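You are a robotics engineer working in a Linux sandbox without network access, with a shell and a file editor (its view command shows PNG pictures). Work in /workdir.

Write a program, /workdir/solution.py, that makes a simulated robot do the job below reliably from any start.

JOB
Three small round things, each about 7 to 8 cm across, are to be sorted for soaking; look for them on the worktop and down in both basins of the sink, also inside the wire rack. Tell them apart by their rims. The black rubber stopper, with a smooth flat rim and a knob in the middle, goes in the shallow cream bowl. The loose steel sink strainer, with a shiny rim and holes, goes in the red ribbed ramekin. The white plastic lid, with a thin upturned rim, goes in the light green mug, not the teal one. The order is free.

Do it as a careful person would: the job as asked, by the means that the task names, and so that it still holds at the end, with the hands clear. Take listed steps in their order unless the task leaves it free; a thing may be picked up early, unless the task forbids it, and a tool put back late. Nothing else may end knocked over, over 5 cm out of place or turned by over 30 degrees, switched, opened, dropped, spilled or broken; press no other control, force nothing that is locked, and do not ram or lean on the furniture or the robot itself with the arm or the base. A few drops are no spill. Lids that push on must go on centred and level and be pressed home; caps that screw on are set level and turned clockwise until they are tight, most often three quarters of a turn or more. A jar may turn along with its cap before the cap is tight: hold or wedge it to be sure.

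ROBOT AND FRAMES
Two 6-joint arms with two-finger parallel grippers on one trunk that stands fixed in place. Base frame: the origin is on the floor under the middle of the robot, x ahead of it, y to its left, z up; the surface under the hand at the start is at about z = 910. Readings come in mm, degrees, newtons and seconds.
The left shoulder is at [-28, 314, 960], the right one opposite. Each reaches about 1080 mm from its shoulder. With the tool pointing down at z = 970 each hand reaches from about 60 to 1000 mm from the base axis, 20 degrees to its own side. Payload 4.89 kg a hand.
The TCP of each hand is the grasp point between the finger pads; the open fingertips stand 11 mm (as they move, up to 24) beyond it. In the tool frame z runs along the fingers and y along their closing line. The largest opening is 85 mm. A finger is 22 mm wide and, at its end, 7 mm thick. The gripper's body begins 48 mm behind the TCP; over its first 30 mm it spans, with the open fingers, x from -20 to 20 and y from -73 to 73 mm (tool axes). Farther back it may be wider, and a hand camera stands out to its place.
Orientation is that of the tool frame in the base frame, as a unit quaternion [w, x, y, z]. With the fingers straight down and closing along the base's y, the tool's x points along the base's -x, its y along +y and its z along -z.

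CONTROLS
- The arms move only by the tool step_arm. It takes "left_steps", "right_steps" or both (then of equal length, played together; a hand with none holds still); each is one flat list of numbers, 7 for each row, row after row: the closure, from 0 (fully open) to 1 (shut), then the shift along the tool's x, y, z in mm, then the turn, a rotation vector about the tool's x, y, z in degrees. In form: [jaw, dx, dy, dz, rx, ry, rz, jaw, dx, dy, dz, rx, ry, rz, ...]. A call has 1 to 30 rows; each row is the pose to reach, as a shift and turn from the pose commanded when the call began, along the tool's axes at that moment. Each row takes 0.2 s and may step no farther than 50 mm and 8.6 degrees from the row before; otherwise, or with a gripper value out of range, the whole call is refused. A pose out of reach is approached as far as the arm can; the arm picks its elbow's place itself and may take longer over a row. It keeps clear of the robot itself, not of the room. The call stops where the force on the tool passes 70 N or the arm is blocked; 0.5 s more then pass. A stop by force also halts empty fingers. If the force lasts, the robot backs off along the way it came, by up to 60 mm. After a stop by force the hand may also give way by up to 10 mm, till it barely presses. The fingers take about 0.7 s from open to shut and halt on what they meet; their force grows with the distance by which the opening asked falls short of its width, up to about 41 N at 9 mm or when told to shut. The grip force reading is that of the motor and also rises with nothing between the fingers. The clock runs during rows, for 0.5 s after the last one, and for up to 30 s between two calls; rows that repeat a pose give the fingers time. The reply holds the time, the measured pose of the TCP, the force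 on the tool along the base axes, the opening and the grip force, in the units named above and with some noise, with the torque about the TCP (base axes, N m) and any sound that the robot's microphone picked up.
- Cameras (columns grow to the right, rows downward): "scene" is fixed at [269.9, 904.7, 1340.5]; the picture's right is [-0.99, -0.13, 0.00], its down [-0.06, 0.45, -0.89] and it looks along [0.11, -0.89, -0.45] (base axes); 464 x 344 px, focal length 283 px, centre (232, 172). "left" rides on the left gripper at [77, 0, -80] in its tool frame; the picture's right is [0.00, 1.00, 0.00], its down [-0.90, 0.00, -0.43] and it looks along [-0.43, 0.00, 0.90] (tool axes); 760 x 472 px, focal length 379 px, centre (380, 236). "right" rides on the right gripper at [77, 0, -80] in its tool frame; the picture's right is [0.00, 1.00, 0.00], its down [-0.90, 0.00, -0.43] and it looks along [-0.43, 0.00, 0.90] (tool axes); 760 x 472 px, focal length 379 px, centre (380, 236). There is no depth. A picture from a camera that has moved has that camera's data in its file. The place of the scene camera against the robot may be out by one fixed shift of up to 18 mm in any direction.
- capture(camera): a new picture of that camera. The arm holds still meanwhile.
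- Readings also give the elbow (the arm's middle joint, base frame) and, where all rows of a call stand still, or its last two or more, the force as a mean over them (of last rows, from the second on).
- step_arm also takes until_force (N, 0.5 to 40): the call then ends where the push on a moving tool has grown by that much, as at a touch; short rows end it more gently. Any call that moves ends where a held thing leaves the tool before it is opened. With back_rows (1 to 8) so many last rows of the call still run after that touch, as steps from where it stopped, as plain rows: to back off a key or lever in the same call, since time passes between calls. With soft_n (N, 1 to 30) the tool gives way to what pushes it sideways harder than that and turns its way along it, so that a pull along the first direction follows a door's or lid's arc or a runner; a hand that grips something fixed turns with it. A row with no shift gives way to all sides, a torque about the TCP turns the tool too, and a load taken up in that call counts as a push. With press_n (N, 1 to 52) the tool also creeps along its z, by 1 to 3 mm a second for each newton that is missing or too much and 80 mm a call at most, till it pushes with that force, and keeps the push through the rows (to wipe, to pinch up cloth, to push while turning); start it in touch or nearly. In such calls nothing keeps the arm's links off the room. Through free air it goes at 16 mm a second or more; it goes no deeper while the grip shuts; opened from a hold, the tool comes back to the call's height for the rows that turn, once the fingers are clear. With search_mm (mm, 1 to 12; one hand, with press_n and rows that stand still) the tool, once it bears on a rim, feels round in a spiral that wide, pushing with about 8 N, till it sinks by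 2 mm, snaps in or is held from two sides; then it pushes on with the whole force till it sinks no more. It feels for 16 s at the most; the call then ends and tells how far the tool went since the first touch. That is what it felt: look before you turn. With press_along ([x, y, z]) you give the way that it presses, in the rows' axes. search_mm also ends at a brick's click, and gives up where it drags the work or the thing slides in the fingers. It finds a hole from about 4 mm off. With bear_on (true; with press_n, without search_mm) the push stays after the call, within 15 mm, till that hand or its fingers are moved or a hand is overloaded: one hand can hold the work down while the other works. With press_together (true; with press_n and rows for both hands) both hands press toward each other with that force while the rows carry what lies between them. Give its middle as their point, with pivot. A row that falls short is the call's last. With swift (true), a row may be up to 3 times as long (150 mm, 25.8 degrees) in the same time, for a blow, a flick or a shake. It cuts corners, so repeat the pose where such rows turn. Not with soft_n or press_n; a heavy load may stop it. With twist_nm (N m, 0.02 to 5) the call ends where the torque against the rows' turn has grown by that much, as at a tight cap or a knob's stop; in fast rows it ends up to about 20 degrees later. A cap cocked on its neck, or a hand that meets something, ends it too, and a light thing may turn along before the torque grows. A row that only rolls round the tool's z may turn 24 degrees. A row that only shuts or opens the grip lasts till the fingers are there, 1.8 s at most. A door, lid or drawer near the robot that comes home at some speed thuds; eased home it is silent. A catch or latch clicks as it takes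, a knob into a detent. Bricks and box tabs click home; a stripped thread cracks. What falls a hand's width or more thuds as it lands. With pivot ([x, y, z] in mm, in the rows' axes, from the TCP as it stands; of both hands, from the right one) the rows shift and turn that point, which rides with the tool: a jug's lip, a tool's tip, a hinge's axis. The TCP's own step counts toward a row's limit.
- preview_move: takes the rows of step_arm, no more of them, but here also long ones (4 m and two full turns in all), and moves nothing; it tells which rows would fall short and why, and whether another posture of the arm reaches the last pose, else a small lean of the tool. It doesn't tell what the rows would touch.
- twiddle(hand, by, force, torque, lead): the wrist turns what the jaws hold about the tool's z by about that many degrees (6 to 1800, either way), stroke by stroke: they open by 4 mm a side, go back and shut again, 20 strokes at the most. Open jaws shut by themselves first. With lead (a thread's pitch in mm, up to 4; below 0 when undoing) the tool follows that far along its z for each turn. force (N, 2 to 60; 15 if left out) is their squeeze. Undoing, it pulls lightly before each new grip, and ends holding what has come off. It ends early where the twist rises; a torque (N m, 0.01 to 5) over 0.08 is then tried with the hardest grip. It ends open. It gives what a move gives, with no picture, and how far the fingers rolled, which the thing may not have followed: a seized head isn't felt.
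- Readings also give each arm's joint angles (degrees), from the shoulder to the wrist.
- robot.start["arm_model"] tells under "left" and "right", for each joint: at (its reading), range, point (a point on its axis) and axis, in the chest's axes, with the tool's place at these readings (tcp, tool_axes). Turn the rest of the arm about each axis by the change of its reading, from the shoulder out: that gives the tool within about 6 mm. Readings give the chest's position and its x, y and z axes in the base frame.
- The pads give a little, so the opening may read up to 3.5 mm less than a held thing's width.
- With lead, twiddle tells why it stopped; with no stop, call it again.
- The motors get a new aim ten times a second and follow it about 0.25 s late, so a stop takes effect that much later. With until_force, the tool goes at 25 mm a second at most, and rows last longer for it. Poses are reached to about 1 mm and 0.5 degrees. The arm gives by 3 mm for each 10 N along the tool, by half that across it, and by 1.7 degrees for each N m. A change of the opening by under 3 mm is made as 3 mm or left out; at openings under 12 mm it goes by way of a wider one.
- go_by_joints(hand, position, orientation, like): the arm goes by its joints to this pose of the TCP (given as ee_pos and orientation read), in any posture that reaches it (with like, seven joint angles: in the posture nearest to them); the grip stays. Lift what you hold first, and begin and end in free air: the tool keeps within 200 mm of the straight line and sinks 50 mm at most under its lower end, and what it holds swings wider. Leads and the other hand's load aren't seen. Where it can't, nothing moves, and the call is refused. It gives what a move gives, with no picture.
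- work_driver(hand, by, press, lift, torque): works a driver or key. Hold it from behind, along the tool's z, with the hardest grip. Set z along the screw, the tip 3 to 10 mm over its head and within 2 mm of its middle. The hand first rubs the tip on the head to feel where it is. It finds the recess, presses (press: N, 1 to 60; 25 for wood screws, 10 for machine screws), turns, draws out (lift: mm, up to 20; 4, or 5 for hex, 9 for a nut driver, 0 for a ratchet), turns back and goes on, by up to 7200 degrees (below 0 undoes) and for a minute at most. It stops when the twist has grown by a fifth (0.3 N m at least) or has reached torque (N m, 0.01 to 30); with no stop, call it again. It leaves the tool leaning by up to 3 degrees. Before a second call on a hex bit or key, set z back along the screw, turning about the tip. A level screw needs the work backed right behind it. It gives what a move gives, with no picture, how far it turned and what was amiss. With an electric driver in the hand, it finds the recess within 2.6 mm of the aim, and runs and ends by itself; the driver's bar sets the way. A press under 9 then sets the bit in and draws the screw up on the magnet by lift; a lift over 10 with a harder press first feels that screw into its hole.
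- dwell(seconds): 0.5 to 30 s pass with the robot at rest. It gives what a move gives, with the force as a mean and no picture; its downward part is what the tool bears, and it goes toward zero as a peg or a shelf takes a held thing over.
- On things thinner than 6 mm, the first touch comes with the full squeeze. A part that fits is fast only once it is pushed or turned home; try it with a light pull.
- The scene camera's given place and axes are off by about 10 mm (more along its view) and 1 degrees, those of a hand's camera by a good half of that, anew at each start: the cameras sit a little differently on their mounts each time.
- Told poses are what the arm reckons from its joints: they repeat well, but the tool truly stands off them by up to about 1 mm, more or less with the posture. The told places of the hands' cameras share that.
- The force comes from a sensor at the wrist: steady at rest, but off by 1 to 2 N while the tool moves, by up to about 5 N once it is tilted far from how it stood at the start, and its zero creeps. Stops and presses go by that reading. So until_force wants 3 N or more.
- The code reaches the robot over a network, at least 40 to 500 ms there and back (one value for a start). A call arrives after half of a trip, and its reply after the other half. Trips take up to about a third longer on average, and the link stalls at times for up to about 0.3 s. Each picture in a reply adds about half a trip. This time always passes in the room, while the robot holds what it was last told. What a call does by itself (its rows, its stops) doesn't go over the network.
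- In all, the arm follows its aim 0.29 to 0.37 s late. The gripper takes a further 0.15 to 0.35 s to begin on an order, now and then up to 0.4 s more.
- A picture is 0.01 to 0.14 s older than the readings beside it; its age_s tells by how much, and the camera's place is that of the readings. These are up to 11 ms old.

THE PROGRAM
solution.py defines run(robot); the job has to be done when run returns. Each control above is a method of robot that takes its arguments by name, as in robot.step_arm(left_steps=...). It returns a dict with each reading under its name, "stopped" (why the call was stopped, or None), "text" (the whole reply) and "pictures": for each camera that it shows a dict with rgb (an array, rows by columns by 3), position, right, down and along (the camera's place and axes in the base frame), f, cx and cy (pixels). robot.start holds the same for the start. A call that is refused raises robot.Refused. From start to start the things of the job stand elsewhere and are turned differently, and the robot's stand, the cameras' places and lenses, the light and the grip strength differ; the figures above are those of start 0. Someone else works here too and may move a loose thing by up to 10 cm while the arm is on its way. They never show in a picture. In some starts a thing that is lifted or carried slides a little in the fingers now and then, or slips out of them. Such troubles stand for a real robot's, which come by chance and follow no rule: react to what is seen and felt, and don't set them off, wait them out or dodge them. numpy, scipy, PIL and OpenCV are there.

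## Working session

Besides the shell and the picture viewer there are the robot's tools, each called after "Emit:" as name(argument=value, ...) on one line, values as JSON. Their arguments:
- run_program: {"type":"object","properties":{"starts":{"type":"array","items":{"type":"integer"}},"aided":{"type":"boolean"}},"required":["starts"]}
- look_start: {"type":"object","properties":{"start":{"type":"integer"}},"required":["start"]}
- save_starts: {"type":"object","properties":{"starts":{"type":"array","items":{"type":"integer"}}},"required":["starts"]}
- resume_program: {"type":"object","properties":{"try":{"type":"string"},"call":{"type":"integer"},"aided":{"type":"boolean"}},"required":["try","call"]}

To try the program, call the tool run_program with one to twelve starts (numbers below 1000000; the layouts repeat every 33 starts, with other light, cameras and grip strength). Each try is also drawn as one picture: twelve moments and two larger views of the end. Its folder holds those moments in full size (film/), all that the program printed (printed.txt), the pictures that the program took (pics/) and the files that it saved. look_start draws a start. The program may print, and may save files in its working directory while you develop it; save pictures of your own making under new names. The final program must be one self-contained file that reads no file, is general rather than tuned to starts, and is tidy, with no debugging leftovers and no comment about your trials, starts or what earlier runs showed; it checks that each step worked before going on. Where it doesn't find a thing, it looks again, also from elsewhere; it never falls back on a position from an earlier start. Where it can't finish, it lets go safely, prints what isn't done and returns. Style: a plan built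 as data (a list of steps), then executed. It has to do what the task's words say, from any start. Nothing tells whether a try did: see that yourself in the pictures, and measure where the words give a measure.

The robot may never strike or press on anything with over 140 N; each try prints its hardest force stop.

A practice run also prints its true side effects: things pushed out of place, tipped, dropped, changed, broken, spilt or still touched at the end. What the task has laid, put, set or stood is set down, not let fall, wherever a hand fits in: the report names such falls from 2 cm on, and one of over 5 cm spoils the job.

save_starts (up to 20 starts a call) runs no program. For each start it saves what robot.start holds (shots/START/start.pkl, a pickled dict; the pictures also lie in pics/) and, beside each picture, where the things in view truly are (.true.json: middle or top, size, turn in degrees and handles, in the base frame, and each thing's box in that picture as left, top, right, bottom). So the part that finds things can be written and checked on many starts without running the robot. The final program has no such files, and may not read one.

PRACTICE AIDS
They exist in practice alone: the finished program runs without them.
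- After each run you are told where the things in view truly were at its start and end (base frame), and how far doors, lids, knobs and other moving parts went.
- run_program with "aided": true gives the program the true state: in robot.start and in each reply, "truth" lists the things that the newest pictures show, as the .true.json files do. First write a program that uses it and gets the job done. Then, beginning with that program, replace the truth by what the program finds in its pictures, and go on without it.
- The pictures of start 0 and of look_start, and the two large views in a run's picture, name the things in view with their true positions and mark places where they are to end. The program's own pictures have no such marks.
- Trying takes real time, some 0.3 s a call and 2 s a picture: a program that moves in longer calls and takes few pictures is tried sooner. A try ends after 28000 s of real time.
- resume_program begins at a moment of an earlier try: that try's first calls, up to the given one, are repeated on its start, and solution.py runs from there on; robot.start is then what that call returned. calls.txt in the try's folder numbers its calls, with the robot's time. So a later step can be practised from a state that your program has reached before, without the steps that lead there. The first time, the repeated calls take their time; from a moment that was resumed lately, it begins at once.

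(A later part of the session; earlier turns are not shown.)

View /workdir/v/a.png

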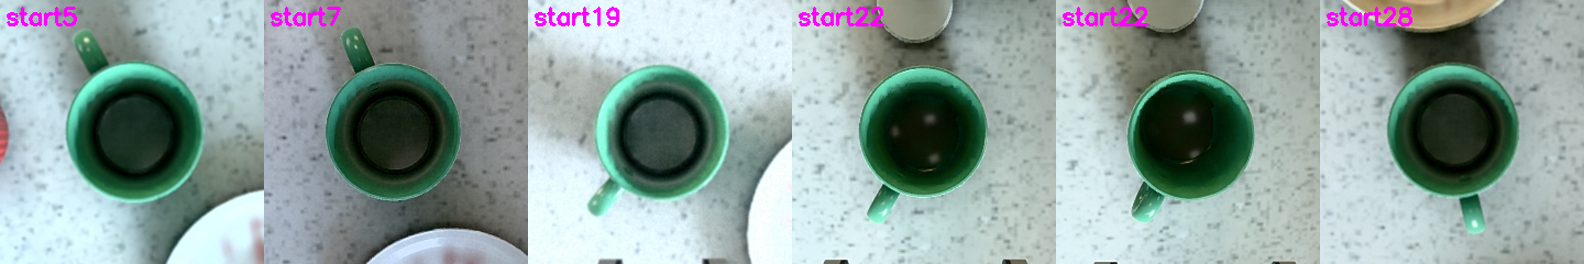

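```bash
cd /workdir && cat hd.py && grep -n "def spot_handle" -A45 src/p3*.py && wc -l src/*.py
```

```text
from cand import *
def f(r):
    V,room,A,D=loadlog(r,S);out=[]
    for v in V:
        if 'lies_in' not in v.e['stack'] or 'light green mug' not in v.F:continue
        t=v.F['light green mug']
        if S.norm(v.project(t+[0,0,90])-[380,160])>90:continue
        dishes(V,room,v.index);s,p=S.detect(S.MUG,v,room,t,20)
        if p is None:continue
        room.places[S.MUG]=p;w=S.spot_handle(v,room);y=v.T['green mug']['yaw']
        out.append((r,v.index,None if w is None else round(float((np.degrees(np.arctan2(w[1],w[0]))-y+180)%360-180),1),round(float(S.lean_of(v.tool)))))
    return out
if __name__=='__main__':
    R=sum(Pool(2).map(f,allruns(['01','027']),1),[]);E=[x[2] for x in R if x[2] is not None]
    print(len(R),len(E),np.percentile(E,[0,5,50,95,100]));print([x for x in R if x[2] is None or abs(x[2])>5])
237:def spot_handle(view, room):
238-    """The direction of the mug's green handle in a view from above; None unless it is clear."""
239-    foot, ways = room.places[MUG], circle(1, 120)
240-    loop = circle(22, 16)[[-2, -1, 0, 1, 2, 3], None] + [55, 50, 0]    # outward and upward
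241-    offsets = loop[..., :1] * ways + loop[..., 1:2] * UP
242-    level, seen = levels(view, room.without(MUG), room.to_sink(foot + offsets))
243-    rays = view.camera()[0] - foot - offsets
244-    low, high = (offsets + rays * (z - offsets[..., 2:]) / rays[..., 2:] - z * UP for z in (0, MUG.height))
245-    seen &= capsule_distance(np.zeros(3), low, high, MUG.radius + 3) > 0    # not in line with the mug itself
246-    green = np.mean(seen * ramp(level @ GREEN, 0.08, 0.2), 0)
247-    way = green @ ways
248-    return way / norm(way) if green.max() > 0.45 and norm(way) > 0.9 * green.sum() else None
249-
250-
251-def worktop_colour(views, room):
252-    local = level_grid((WORKTOP_FRONT + 15, 400), (-1000, -400), WORKTOP, 5)
253-    samples = [view.sample(room.to_base(local)) for view in views]
254-    return np.median(np.vstack([colour[seen] for colour, seen in samples]), 0)
255-
256-
257-def is_bare(spot, views):
258-    """Whether the views that show a spot on the worktop show nothing but worktop round it."""
259-    grid = level_grid((-60, 61), (-60, 61), 0, 2)
260-    disc, plain = norm(grid) < 52, []
261-    for view in views:
262-        colour, seen = view.sample(spot + grid)
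263-        if seen[disc].all():
264-            plain.append(np.ptp(np.log(blur(colour, 3)[disc] + 8), axis=0).max() < 0.22)
265-    return bool(plain) and np.mean(plain) > 0.5
266-
267-
268-# The least contrast of a thing in its dish, over the middle of the floor or along one streak
269-# (as when it stands on edge). The lid is pale on a dark floor, the others are dark.
270-CONTRASTS = {LID: (0.8, 1.45), STOPPER: (-1.5, -1.5), UPTURNED_STOPPER: (-1.5, -1.5), STRAINER: (-1.1, -1.1)}
271-
272-
273-def inside_contrast(thing, dish, view, room):
274-    """How clearly a dish's floor shows the thing's shade; 1 or more is a yes."""
275-    middle, reach = room.to_sink(room.places[dish]), dish.radius - 6
276-    grid = level_grid((-reach, reach), (-reach, reach), 15, 1)
277-    level, seen = levels(view, room.without(dish), middle + grid)
278-    eye, out = room.to_sink(view.camera()[0]) - middle, norm(grid[..., :2])
279-    mouth = grid + (eye - grid) * (dish.height - 15) / (eye[2] - 15)
280-    seen &= (norm(mouth[..., :2]) < reach) & (out < reach)
281-    if not seen[out < 24].any():
282-        return 0.0
  495 src/p1_model.py
  196 src/p2_view.py
  319 src/p3_detect.py
  184 src/p4_grip.py
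   92 src/p5_body.py
  340 src/p6_job.py
 1626 total
```

```bash
cd /workdir && cat src/p1*.py src/p2*.py
```

```text
"""Sort the sink stopper, the sink strainer and the plastic lid into their dishes.

Lengths are in mm. Poses are in the robot's base frame. The kitchen is described in the
sink's frame: the origin is the middle of the sink's front edge, the first axis runs to the
back, the second to the left. Every loose thing of the job is found in the pictures.
"""
import contextlib
import copy
import itertools
from dataclasses import dataclass

import cv2
import numpy as np
from scipy import ndimage, optimize
from scipy.spatial.transform import Rotation

UP = np.array([0.0, 0.0, 1.0])

# ---------------------------------------------------------------- the kitchen and its things

WORKTOP, WORKTOP_UNDERSIDE, WORKTOP_FRONT = 910.0, 880.0, -122.0
SINK_LENGTH, SINK_HALF_WIDTH, BASIN_FLOOR, DIVIDER_TOP = 460.0, 390.0, 638.0, 772.0
RACK_MIDDLE, RACK_HALF, RACK_FLOOR, RACK_TOP = (224.0, -189.0), (189.0, 158.0), 655.0, 755.0
DRAIN = (327.0, 151.0)

# Room that the arms leave alone, as capsules (one end, other end, radius).
KEEP_OUT = [
    ((513, 0, 910), (513, 0, 1210), 40),         # tap: riser, arc, spout and lever
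    ((513, 0, 1210), (480, 8, 1280), 32),
    ((480, 8, 1280), (416, 25, 1303), 32),
    ((416, 25, 1303), (345, 43, 1270), 32),
    ((345, 43, 1270), (303, 54, 1170), 34),
    ((513, 0, 1070), (453, -107, 1131), 28),
    ((520, -290, 915), (520, 370, 915), 65),     # ledge behind the sink
    ((530, 367, 910), (510, 367, 1000), 50),     # soap dispenser
    ((720, 230, 950), (720, 230, 960), 150),     # fruit bowl
    ((602, -346, 910), (602, -346, 1100), 80),   # vase and flowers
    ((602, -346, 1300), (602, -346, 1380), 185),
    ((428, -773, 910), (428, -773, 985), 55),    # back row of the worktop
    ((608, -810, 910), (608, -810, 1030), 60),
    ((518, -983, 910), (518, -983, 1040), 80),
    ((548, -1263, 910), (548, -1263, 980), 160),
    ((860, -1300, 1000), (860, -600, 1000), 190),
]


@dataclass(frozen=True)
class Thing:
    """A thing to be sorted, and how the fingers take it. Heights count from its foot."""
    name: str
    radius: float
    height: float
    width: float       # between the pads
    squeeze: float     # the opening that is asked for to hold it
    opening: float     # on the way in and out
    grip_z: float      # middle of the part that is gripped
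    tips_z: float      # lowest point of the fingertips
    side_lean: int     # degrees that the tool may lean along its closing line
    slack: float       # degrees that the thing may be off level when it is let go
    off_centre: float = 0    # how far beside its middle the pads take it
    handle: float = 0

    def distance(self, offsets):
        return corner_distance(norm(offsets[:, :2]) - self.radius, offsets[:, 2] - self.height)


@dataclass(frozen=True)
class Dish:
    """A dish on the worktop. Heights count from the worktop."""
    name: str
    radius: float
    height: float
    handle: float      # how far anything stands out beyond the rim
    seat_z: float      # where the foot of its thing is when the fingers open
    leeway: float      # a touch more than this over the seat is a touch on the rim
    narrow: bool       # too narrow for the fingers with the thing between them

    def distance(self, offsets):
        out = norm(offsets[:, :2]) - self.radius
        return corner_distance(np.maximum(-4 - out, out), offsets[:, 2] - self.height)


STOPPER = Thing("sink stopper", 40.5, 25, 30, 18, 60, 17, 10.5, 0, 12)
UPTURNED_STOPPER = Thing("upturned sink stopper", 40.5, 25, 66, 48, 85, 21, 9, 0, 15, 20)
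STRAINER = Thing("sink strainer", 41, 31, 12, 0, 23, 25, 10.5, 15, 8)
LID = Thing("plastic lid", 31, 10, 62, 49, 80, 6, 1.5, 0, 45)
TURNED_OVER = {STOPPER: UPTURNED_STOPPER, UPTURNED_STOPPER: STOPPER}    # what a fall may make of a thing
BOWL = Dish("cream bowl", 87, 45, 0, 8, 28, False)
RAMEKIN = Dish("red ramekin", 44.5, 46, 0, 24, 17, False)
MUG = Dish("light green mug", 42.5, 90, 40, 90, 6, True)

# Sights: a place in the sink's frame, the camera's distance, the slant of the view (mm back and
# to the left for each mm down) and the spin of the hand in degrees (None for any).
RIGHT_WORKTOP_SIGHTS = [
    ((150, -760, WORKTOP), 480, (0.15, 0), 0), ((120, -560, WORKTOP), 450, (0.15, 0.2), 80),
    ((100, -640, WORKTOP), 340, (0.5, 0), 0), ((130, -720, WORKTOP), 400, (0, -0.2), -80),
    ((60, -560, WORKTOP), 330, (0, 0), 40), ((60, -760, WORKTOP), 330, (0.3, 0), -40),
]
LEFT_WORKTOP_SIGHTS = [
    ((100, -450, WORKTOP), 450, (0.1, -0.2), 0), ((100, -480, WORKTOP), 420, (0.15, -0.2), 80),
    ((60, -500, WORKTOP), 330, (0.3, -0.5), 0), ((80, -480, WORKTOP), 370, (0, 0), -80),
    ((60, -560, WORKTOP), 330, (0, -0.2), 40), ((60, -560, WORKTOP), 330, (0.3, -0.3), -40),
]
SINK_SIGHTS = [((224, -210, 700), 400, slant, None)
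               for slant in ((0, 0), (0, 0.4), (0.4, 0), (-0.3, 0), (0, -0.45))]
SINK_SIGHTS += [((210, 200, BASIN_FLOOR), 460, (0.1, 0), None)]
SEARCH_SIGHTS = [((a, b, WORKTOP), 420, (0.2, 0), None) for a in (20, 300) for b in (-560, -860)]
SEARCH_SIGHTS += [((-40, b, WORKTOP), 400, (0, 0), None) for b in (-220, 150)]
SEARCH_SIGHTS += [((120, 520, WORKTOP), 420, (0.2, 0), None), ((100, -1120, WORKTOP), 420, (0, 0), None)]
SEARCH_SIGHTS += [((a, b, BASIN_FLOOR if b > 0 else RACK_FLOOR), 370, (0, 0), None)
                  for a in (130, 320) for b in (-280, -120, 130, 270)]

# Places for a held thing to pass: along the strip in front of the sink, and over the worktop.
CARRY_SPOTS = [(WORKTOP_FRONT / 2, b, WORKTOP + 60) for b in range(-440, 400, 75)]
CARRY_SPOTS += [(a, b, WORKTOP + 95) for a in range(-40, 400, 70) for b in range(-460, -1000, -70)]

# The room that the arms keep on their way: more as long as the sink's place is not sure.
WIDE_MARGIN, MARGIN = 70.0, 30.0

PLAN = [
    ("find_sink", {}),
    ("calibrate", {"hand": "right", "sights": RIGHT_WORKTOP_SIGHTS}),
    ("place_sink", {"margin": WIDE_MARGIN}),
    ("calibrate", {"hand": "left", "sights": LEFT_WORKTOP_SIGHTS}),
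    ("place_sink", {"margin": MARGIN}),
    ("survey", {"hand": "left", "sights": SINK_SIGHTS}),
    ("place_sink", {"margin": MARGIN}),
    ("map_room", {"items": [BOWL, MUG, RAMEKIN, LID, STOPPER, STRAINER]}),
    ("sort", {"thing": LID, "dish": MUG}),
    ("sort", {"thing": STOPPER, "dish": BOWL}),
    ("sort", {"thing": STRAINER, "dish": RAMEKIN}),
    ("review", {}),
    ("clear_hands", {}),
]
ATTEMPTS = 10


class Trouble(Exception):
    """Something did not go as planned."""


class NoWay(Trouble):
    """An arm cannot get to where it is wanted."""


class Hopeless(Trouble):
    """Trying again would not help."""


class Blocked(Hopeless):
    """An arm has met something on a way that seemed free."""


class Lost(Trouble):
    """A thing or dish has to be looked for, beginning at a place."""

    def __init__(self, item, place, why):
        super().__init__(f"the {item.name} {why}")
        self.item, self.place = item, place


# ---------------------------------------------------------------- geometry

def dot(u, v):
    return np.einsum("...i,...i", u, v)


def norm(v):
    return np.sqrt(dot(v, v))


def turn_z(angle):
    return Rotation.from_rotvec([0, 0, angle]).as_matrix()


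def tool_axes(angles):
    """Tool axes for rows of (yaw, pitch, roll) in degrees; all zero is straight down."""
    turned = Rotation.from_euler("ZYX", np.asarray(angles) * [1, -1, 1], degrees=True)
    return turned.as_matrix() * [-1, 1, -1]


def capsule_distance(points, a, b, radius):
    line, rel = b - a, points - a
    t = np.clip(dot(rel, line) / dot(line, line), 0, 1)
    return norm(rel - t[..., None] * line) - radius


def corner_distance(u, v):
    """Signed distance to the solid where both u and v are negative."""
    return np.where(np.minimum(u, v) > 0, np.sqrt(u * u + v * v), np.maximum(u, v))


def circle(radius, count):
    angle = np.arange(count) * 2 * np.pi / count
    return radius * np.column_stack([np.cos(angle), np.sin(angle), np.zeros(count)])


# ---------------------------------------------------------------- the arms

def link_angle(gap):
    return np.arcsin((gap / 2 - 5.65) / 57.4)


def finger_reach(gap):
    """How far the fingertips stand beyond the TCP at this opening."""
    return 57.4 * np.cos(link_angle(gap)) - 32.9


def hand_balls(gap):
    """The hand as balls (x, y, z, radius) in its tool frame, without the very fingertips."""
    tip, swing = finger_reach(gap), link_angle(85.3) - link_angle(gap)
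    knuckle = np.array([30.6 + 31.5 * np.cos(swing) + 4.1 * np.sin(swing),
                        -83.5 + 31.5 * np.sin(swing) - 4.1 * np.cos(swing)])
    joint = np.array([gap / 2 + 25.5, tip - 51])
    finger = [(gap / 2 + 7, tip - 20), (gap / 2 + 8, tip - 35), (gap / 2 + 10, tip - 48)]
    finger += list(np.linspace(joint, knuckle, 5))
    balls = [(x, side * y, z, 8) for y, z in finger for side in (-1, 1) for x in (-6, 6)]
    balls += [(0, y, z, 21) for y, z in ((0, -65), (-22, -82), (22, -82), (-24, -100), (24, -100))]
    balls += [(0, 0, z, 43) for z in (-128, -155, -190, -225, -262)]
    balls += [(81, 0, -100, 24), (52, 0, -115, 12), (-45, 0, -95, 21), (-45, 0, -114, 21)]
    return np.array(balls, float)


@dataclass
class Hold:
    """A held thing with its foot and its upright axis in the tool frame."""
    thing: Thing
    foot: np.ndarray
    axes: np.ndarray

    def balls(self):
        ring = circle(self.thing.radius - 12, 10) + 12 * UP
        return np.column_stack([self.foot + ring @ self.axes.T, np.full(len(ring), 12.0)])


class Arm:
    """One arm. A posture is (bearing, upper arm, forearm, wrist link, side lean, spin) in rad."""
    UPPER, FORE, WRIST, TOOL, OFFSET = 425.0, 392.0, 100.0, 242.0, 134.0
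    TRAVEL = np.array([650.0, 550.0, 400.0, 220.0, 220.0, 70.0])    # mm of motion for each rad

    def __init__(self, name, start):
        self.name = name
        self.side = 1 if name == "left" else -1
        self.base = np.add(start["chest position"], start["arm_model"][name]["point"][0])
        self.mount = np.zeros(6)    # correction of the camera's told place and axes
        self.white = np.full(3, 200, np.float32)    # the worktop's colour in this camera
        self.misses = []            # tool poses in which the fingers got hold of nothing
        self.closure = 0.0
        self.hold = None
        self.read(start)

    def read(self, reply):
        w, x, y, z = reply[self.name + "_orientation"]
        self.tcp = np.array(reply[self.name + "_ee_pos"], float)
        self.axes = Rotation.from_quat([x, y, z, w]).as_matrix()
        self.gap = float(np.clip(reply[self.name + "_finger_gap"], 0, 85.3))
        self.posture = self.solve(self.tcp, self.axes)[0]

    @staticmethod
    def plane(bearing):
        out = np.stack([np.cos(bearing), np.sin(bearing), 0 * bearing], -1)
        return out, np.cross(UP, out)

    def chain(self, posture):
        """The links as capsules, the TCP and the tool axes."""
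        out, left = self.plane(posture[..., 0])
        sin, cos = np.sin(posture)[..., None], np.cos(posture)[..., None]
        upper, fore, link = (out * sin[..., i, :] + UP * cos[..., i, :] for i in (1, 2, 3))
        inward = -self.side * left
        z = np.cross(left, link) * cos[..., 4, :] - inward * sin[..., 4, :]
        x = -link * cos[..., 5, :] + np.cross(z, link) * sin[..., 5, :]
        shoulder = self.base + 138 * inward
        elbow = self.base + 7 * inward + self.UPPER * upper
        wrist = elbow + self.FORE * fore
        bend = wrist + (self.OFFSET - 7) * inward
        head = bend + self.WRIST * link
        links = [(shoulder, elbow + 131 * inward, 58), (elbow, elbow + 140 * inward, 64),
                 (elbow, wrist, 53), (wrist - 30 * inward, bend, 54), (bend - 10 * link, head, 52)]
        return links, head + self.TOOL * z, np.stack([x, np.cross(z, x), z], -1)

    def solve(self, tcp, axes):
        """The elbow-up posture for each pose, and whether the joints allow it."""
        x, z = axes[..., 0], axes[..., 2]
        head = tcp - self.TOOL * z - self.base
        span = np.maximum(np.hypot(head[..., 0], head[..., 1]), self.OFFSET)
        bearing = np.arctan2(head[..., 1], head[..., 0]) + self.side * np.arcsin(self.OFFSET / span)
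        out, left = self.plane(bearing)
        lean = np.arcsin(self.side * dot(z, left))
        pitch = np.arctan2(-z[..., 2], dot(z, out))
        link = out * np.sin(pitch)[..., None] + UP * np.cos(pitch)[..., None]
        spin = np.arctan2(dot(x, np.cross(z, link)), -dot(x, link))
        r, h = dot(head - self.WRIST * link, out), dot(head - self.WRIST * link, UP)
        cos = (r * r + h * h - self.UPPER ** 2 - self.FORE ** 2) / (2 * self.UPPER * self.FORE)
        bend = np.arccos(np.clip(cos, -1, 1))
        upper = np.arctan2(r, h) - np.arctan2(self.FORE * np.sin(bend),
                                              self.UPPER + self.FORE * np.cos(bend))
        posture = np.stack([bearing, upper, upper + bend, pitch, lean, spin], -1)
        return posture, self.allows(posture) & (span > self.OFFSET + 25)

    @staticmethod
    def allows(posture):
        bearing, upper, fore, pitch, lean, spin = np.degrees(np.moveaxis(posture, -1, 0))
        return ((abs(bearing) < 130) & (abs(upper - 15) < 85) & (abs(fore - upper - 84) < 72)
                & (abs(pitch - 90) < 65) & (abs(lean) < 50) & (abs(spin) < 170))

    def capsules(self):
        """The whole arm as it stands, for the other arm to keep off."""
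        links, tcp, axes = self.chain(self.posture)
        return links + [(tcp - 30 * axes[:, 2], tcp - self.TOOL * axes[:, 2], 95),
                        (self.base - 160 * UP, self.base + 10 * UP, 75)]

    def clearance(self, posture, room, gap, hold=None):
        """The least distance from the arm and its load to anything else, for each posture."""
        links, tcp, axes = self.chain(posture)
        balls = hand_balls(gap) if hold is None else np.vstack([hand_balls(gap), hold.balls()])
        hand = tcp[:, None] + balls[:, :3] @ np.swapaxes(axes, 1, 2)
        points, radii = [hand], [balls[:, 3]]
        for (a, b, radius), count, first in zip(links, (4, 2, 10, 5, 4), (0.4, 0, 0, 0, 0)):
            points.append(np.stack([a + t * (b - a) for t in np.linspace(first, 1, count)], 1))
            radii.append(np.full(count, radius))
        radii = np.concatenate(radii)
        free = room.distance(np.concatenate(points, 1).reshape(-1, 3), self, room.margin + 75)
        free = np.min(free.reshape(-1, len(radii)) - radii, 1)
        (shoulder, elbow, radius), big = links[0], balls[:, 3] > 20
        own = [(shoulder[:, None], elbow[:, None], radius + 10),
               (self.base, shoulder[:, None], 75), (self.base - 160 * UP, self.base, 80)]
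        for capsule in own:
            free = np.minimum(free, np.min(capsule_distance(hand[:, big], *capsule) - balls[big, 3], 1))
        # The shoulder's housing dips below the worktop. It moves little, so it needs less room.
        for point in (self.base + 1.3 * (shoulder - self.base), shoulder + 0.2 * (elbow - shoulder)):
< truncated lines 331-394 >
...ance(dish, away) < thing.radius)
                shift += away * max((reach + thing.radius + 6) / norm(away) - 1, 0)
        return shift

    def kept_out(self, point):
        local = self.to_sink(point)
        return any(capsule_distance(local, np.array(a), np.array(b), radius) < -20 for a, b, radius in KEEP_OUT)

    def furniture_distance(self, points):
        a, b, z = np.moveaxis(self.to_sink(points), -1, 0)
        inset = 3 + 20 * np.clip((WORKTOP_UNDERSIDE - z) / 240, 0, 1)
        wall = np.minimum(np.minimum(a, SINK_LENGTH - a), SINK_HALF_WIDTH - abs(b)) - inset
        top = corner_distance(np.maximum(wall, WORKTOP_FRONT - a), z - WORKTOP)
        divider = corner_distance(abs(b) - 20, z - DIVIDER_TOP - 3)
        return np.minimum(np.minimum(top, divider), z - BASIN_FLOOR)

    def rack_distance(self, local):
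        outside = outside_rack(local)
        slope = 0.22 * np.maximum(RACK_TOP - local[..., 2], 0)
        free = corner_distance(abs(outside + slope) - 2, local[..., 2] - RACK_TOP)
        if self.rack_load is None:
            return np.minimum(free, corner_distance(outside, local[..., 2] - RACK_TOP - 80))
        cell = np.moveaxis((local - self.GRID_CORNER) / self.CELL, -1, 0)
        load = ndimage.map_coordinates(self.rack_load, cell, order=1, cval=200)
        return np.minimum(free, load)

    def distance(self, points, arm, enough):
        """The distance from each point to the nearest obstacle; beyond enough it is not exact."""
        free = self.furniture_distance(points)
        low = points[:, 2] < WORKTOP
        free[low] = np.minimum(free[low], self.rack_distance(self.to_sink(points[low])))
        x, y, z = points.T.copy()

        def round_about(a, b, reach):
            (x0, y0, z0), (x1, y1, z1) = np.minimum(a, b) - reach, np.maximum(a, b) + reach
            return np.flatnonzero((x > x0) & (x < x1) & (y > y0) & (y < y1) & (z > z0) & (z < z1))

        capsules = [(self.to_base(a), self.to_base(b), radius) for a, b, radius in KEEP_OUT]
        capsules.append((700 * UP, 1700 * UP, 70))    # the robot's mast
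        capsules += [c for other in self.arms if other is not arm for c in other.capsules()]
        for a, b, radius in capsules:
            near = round_about(a, b, radius + enough)
            free[near] = np.minimum(free[near], capsule_distance(points[near], a, b, radius))
        for item, foot in self.places.items():
            near = round_about(foot, foot + item.height * UP, item.radius + item.handle + enough)
            free[near] = np.minimum(free[near], item.distance(points[near] - foot))
            if item.handle:
                free[near] = np.minimum(free[near], self.handle_distance(item, points[near] - foot))
        return free


def find_route(arm, start, goal, room):
    """Postures that lead from the start to the goal without touching anything."""
    rng = np.random.default_rng(0)
    ends = np.minimum(arm.clearance(np.array([start, goal]), room, arm.gap, arm.hold), room.margin) - 2
    hand_ends = room.to_sink(arm.chain(np.array([start, goal]))[1])
    front = min(WORKTOP_FRONT + 80, hand_ends[:, 0].min() - 10) if arm.hold else -np.inf

    def length(a, b):
        return norm((a - b) * Arm.TRAVEL)

    def passable(way):
        wanted = np.minimum(ends[0] + 0.12 * length(way, start), ends[1] + 0.12 * length(way, goal))
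        free = arm.clearance(way, room, arm.gap, arm.hold) >= np.minimum(wanted, room.margin)
        return free & (room.to_sink(arm.chain(way)[1])[:, 0] > front)

    def straight(a, b):
        return passable(np.linspace(a, b, int(length(a, b) / 18) + 2)).all()

    def shortened(way):
        for _ in range(70):
            if len(way) < 3:
                break
            i, j = np.sort(rng.choice(len(way) - 1, 2, replace=False))
            a, b = (way[k] + rng.random() * (way[k + 1] - way[k]) for k in (i, j))
            if straight(a, b):
                way = way[:i + 1] + [a, b] + way[j + 1:]
        kept = [way[0]]
        for via, following in zip(way[1:], way[2:]):
            if not straight(kept[-1], following):
                kept.append(via)
        return kept[1:] + way[-1:]

    if straight(start, goal):
        return [goal]
    share = np.clip(rng.uniform(-0.3, 1.3, (2500, 1)), 0, 1)
    spread = np.linspace(100, 400, 2500)[:, None] * [1, 1, 1, 0.12, 0.12, 0.08] / Arm.TRAVEL
    aims = start + share * (goal - start) + rng.normal(0, spread)
    trees = [[[start]], [[goal]]]    # ways that grow from either end until two of them meet
    for turn, aim in enumerate(aims[Arm.allows(aims)]):
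        own, other = trees[turn % 2], trees[1 - turn % 2]
        way = own[np.argmin(length(np.array([way[-1] for way in own]), aim))]
        new = way[-1] + (aim - way[-1]) * min(1, rng.uniform(60, 260) / length(aim, way[-1]))
        if straight(way[-1], new):
            own.append(way + [new])
            mate = other[np.argmin(length(np.array([way[-1] for way in other]), new))]
            if straight(new, mate[-1]):
                whole = own[-1] + mate[::-1]
                return shortened(whole[::-1] if turn % 2 else whole)
    raise NoWay(f"the {arm.name} arm has no free way")


# ---------------------------------------------------------------- pictures

class View:
    """A picture with its camera; a hand's picture knows what the hand itself hides."""

    def __init__(self, picture, arm=None):
        self.rgb, self.arm = picture["rgb"], arm
        self.focal = picture["f"]
        self.centre = np.array([picture["cx"], picture["cy"]]) - 0.5
        self.told_place = np.array(picture["position"], float)
        told = np.column_stack([picture["right"], picture["down"], picture["along"]])
        self.told_axes = Rotation.from_matrix(told).as_matrix()
        if arm:
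            self.tcp, self.tool, self.gap, self.hold = arm.tcp, arm.axes, arm.gap, arm.hold

    def camera(self, mount=None):
        if mount is None:
            mount = self.arm.mount if self.arm else np.zeros(6)
        twist = Rotation.from_rotvec(mount[3:], degrees=True).as_matrix()
        return self.told_place + self.told_axes @ mount[:3], self.told_axes @ twist

    def project(self, points):
        place, axes = self.camera()
        rel = (points - place) @ axes
        return self.centre + self.focal * rel[..., :2] / np.maximum(rel[..., 2:], 1)

    def on_plane(self, pixels, z, mount=None):
        place, axes = self.camera(mount)
        rays = np.column_stack([(pixels - self.centre) / self.focal, np.ones(len(pixels))]) @ axes.T
        return place + rays * (z - place[2]) / rays[:, 2:]

    def unhidden(self, with_load=False):
        """The pixels that show neither the fingers nor what they hold."""
        mask = np.ones(self.rgb.shape[:2], np.uint8)
        if not self.arm:
            return mask
        pad = 1.5 if self.arm.mount.any() else 10
        tip, half = finger_reach(self.gap), self.gap / 2
        sections = [(11, half, half + 8, tip), (11, half, half + 15, tip - 7),
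                    (12, half, half + 16, tip - 36), (15, half - 1, half + 35, tip - 46),
                    (19, max(half - 22, 0), 76, -60)]
        solids = [np.array([(sx * (x + pad), side * y, z + pad) for x, y0, y1, z in pair
                            for sx in (-1, 1) for y in (y0 - pad, y1 + pad)])
                  for pair in zip(sections, sections[1:]) for side in (-1, 1)]
        if self.hold and not with_load:
            rim = circle(self.hold.thing.radius + 4, 24)
            body = np.vstack([rim - 4 * UP, rim + self.hold.thing.height * UP])
            solids.append(self.hold.foot + body @ self.hold.axes.T)
        for solid in solids:
            pixels = np.clip(self.project(self.tcp + solid @ self.tool.T), -3000, 3000)
            cv2.fillConvexPoly(mask, cv2.convexHull(pixels.astype(np.int32)), 0)
        return mask

    def sample(self, points, with_load=False):
        """The colours at a grid of points, and which of them are in sight."""
        pixels = np.clip(self.project(points), -9, 9999).astype(np.float32)
        colour = cv2.remap(self.rgb, pixels, None, cv2.INTER_CUBIC, borderMode=cv2.BORDER_REPLICATE)
        seen = cv2.remap(self.unhidden(with_load), pixels, None, cv2.INTER_NEAREST)
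        return colour.astype(np.float32), seen > 0


def level_grid(a_range, b_range, z, step):
    a, b = np.meshgrid(np.arange(*a_range, step), np.arange(*b_range, step), indexing="ij")
    return np.dstack([a, b, np.full(a.shape, z)]).astype(float)


def blur(image, sigma):
    return cv2.GaussianBlur(image, (0, 0), sigma)


def slide(image, kernel):
    return cv2.filter2D(image.astype(np.float32), -1, kernel.astype(np.float32),
                        borderType=cv2.BORDER_CONSTANT)


def peak(score):
    """The row and column of a map's highest point, to a fraction of a cell."""
    i, j = np.unravel_index(np.argmax(score), score.shape)
    padded = np.pad(score, 1, mode="edge")
    lines = padded[i:i + 3, j + 1], padded[i + 1, j:j + 3]
    return np.array([i, j]) + [0.5 * (a - c) / min(a - 2 * b + c, -1e-9) for a, b, c in lines]


def worktop_inset(local):
    """How far places in the sink's frame lie inside the worktop's edges."""
    a, b = local[..., 0], local[..., 1]
    hole = corner_distance(abs(a - SINK_LENGTH / 2) - SINK_LENGTH / 2, abs(b) - SINK_HALF_WIDTH)
    return np.minimum(hole, a - WORKTOP_FRONT)


def spot_sink(views):
    """The sink's rough pose: where a dark opening of its size lies in a bright worktop."""
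    step = 10
    grid = level_grid((-600, 1800), (-1300, 1900), WORKTOP, step)
    evidence = np.zeros(grid.shape[:2], np.float32)
    for view in views:
        colour, seen = view.sample(grid)
        seen &= norm(grid - view.told_place) < 1400
        level = np.log(colour.min(-1) + 10)
        evidence += seen * np.clip(3 * (level - np.percentile(level[seen], 90) + 0.5), -1, 1)
    offsets = level_grid((-700, 701), (-700, 701), 0, step)
    middle, best = np.array([SINK_LENGTH / 2, 0, 0]), (-np.inf, None)
    for yaw in np.radians(np.arange(-75, 76, 2.5)):
        local = offsets @ turn_z(yaw) + middle
        a, b = local[..., 0], abs(local[..., 1])
        around = (a > WORKTOP_FRONT) & (a < SINK_LENGTH) & (b < SINK_HALF_WIDTH + 120)
        score = slide(evidence, around * np.where(worktop_inset(local) > 0, 1.0, -0.6))
        if score.max() > best[0]:
            origin = grid[0, 0] + np.append(peak(score) * step, 0) - turn_z(yaw) @ middle
            best = score.max(), (origin[0], origin[1], yaw)
    return np.array(best[1])


def fit_sink(views, rough):
    """Refine the sink's pose on the bright worktop's edges: in front, and round the sink."""
    edge = [(0, b, -1, 0) for b in range(-350, 351, 10)]    # a place, and the way into the worktop
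    edge += [(a, -SINK_HALF_WIDTH, 0, -1) for a in range(40, int(SINK_LENGTH) - 40, 5)]
    edge += [(WORKTOP_FRONT, b, 1, 0) for b in range(-1000, 351, 15)]
    edge = np.array(edge, float)
    edge, inward = np.pad(edge[:, :2], ((0, 0), (0, 1))), np.pad(edge[:, 2:], ((0, 0), (0, 1)))
    images = [(view, np.log(blur(view.rgb.min(-1).astype(np.float32), 1) + 10), view.unhidden())
              for view in views]
    scale = np.array([1, 1, 500])

    def mismatch(x, width):
        axes = turn_z(x[2] / scale[2])
        rim, normal = edge @ axes.T + [x[0], x[1], 0], inward @ axes.T
        total = np.sum((x - rough * scale) ** 2) / 800
        for view, level, mask in images:
            face_seen = dot(view.camera()[0] - rim, normal) < 0
            line = rim + np.where(face_seen, WORKTOP_UNDERSIDE, WORKTOP)[:, None] * UP
            steps = np.array([-1, -0.6, -0.2, 0.2, 0.6, 1])[:, None, None] * width
            pixels = np.clip(view.project(line + steps * normal), -9, 9999).astype(np.float32)
            values = cv2.remap(level, pixels, None, cv2.INTER_LINEAR)
            seen = cv2.remap(mask, pixels, None, cv2.INTER_NEAREST).all(0)
            total -= np.sum(seen * np.tanh(values[3:].mean(0) - values[:3].mean(0)))
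        return total

    def refined(x):
        for width in (40, 15, 6):
            simplex = x + np.vstack([np.zeros(3), np.eye(3) * width / 2])
            x = optimize.minimize(mismatch, x, (width,), "Nelder-Mead",
                                  options={"initial_simplex": simplex, "xatol": 0.2, "fatol": 0.2}).x
        return x

    guesses = rough * scale + level_grid((-120, 121), (-120, 121), 0, 20).reshape(-1, 3) @ turn_z(rough[2]).T
    guesses = [rough * scale, *sorted(guesses, key=lambda x: mismatch(x, 30))[:4]]
    return min(map(refined, guesses), key=lambda x: mismatch(x, 6)) / scale


def speckle_matches(views, room, reach):
    """Pixels in pairs of views that show the same speckles of the worktop."""
    half = 22
    local = level_grid((WORKTOP_FRONT, 460), (-1050, 0), WORKTOP, 1)
    grid, flats = room.to_base(local), []
    for view in views:
        colour, seen = view.sample(grid)
        level = np.log(colour.mean(-1) + 20)
        usable = seen & (worktop_inset(local) > 12) & (norm(grid - view.camera()[0]) < 650)
        flats.append((view, np.clip(blur(level, 1.2) - blur(level, 4), -0.04, 0.04),
                      ndimage.minimum_filter(usable, 2 * half + 9)))
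    border, matches = half + reach, []
    for (one, flat_1, ok_1), (two, flat_2, ok_2) in itertools.combinations(flats, 2):
        found = []
        for i in range(border, grid.shape[0] - border, 36):
            for j in range(border, grid.shape[1] - border, 36):
                if not (ok_1[i, j] and ok_2[i, j]):
                    continue
                patch = flat_1[i - half:i + half + 1, j - half:j + half + 1]
                area = flat_2[i - border:i + border + 1, j - border:j + border + 1]
                score = cv2.matchTemplate(area, patch, cv2.TM_CCOEFF_NORMED)
                if score.max() > 0.6:
                    shift = room.axes @ np.append(peak(score) - reach, 0)
                    found.append((one.project(grid[i, j]), two.project(grid[i, j] + shift)))
        if len(found) >= 5:
            matches.append((one, two, *np.swapaxes(found, 0, 1)))
    return matches


def fit_mount(arm, views, room):
    """Correct the hand camera's mount so that its views of the worktop agree; True if they do."""
    for reach, scales in ((30, (6, 2, 0.7)), (5, (0.4,))):
        matches = speckle_matches(views, room, reach)
        if len(matches) < 3:
            return False

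        def errors(mount):
            gaps = [one.on_plane(p, WORKTOP, mount) - two.on_plane(q, WORKTOP, mount)
                    for one, two, p, q in matches]
            return np.concatenate([np.vstack(gaps)[:, :2].ravel(), mount / [30, 30, 30, 3, 3, 3]])

        for scale in scales:
            arm.mount = optimize.least_squares(errors, arm.mount, loss="cauchy", f_scale=scale).x
    return np.sum(abs(errors(arm.mount)) < 0.6) > max(100, 0.5 * len(errors(arm.mount)))
```

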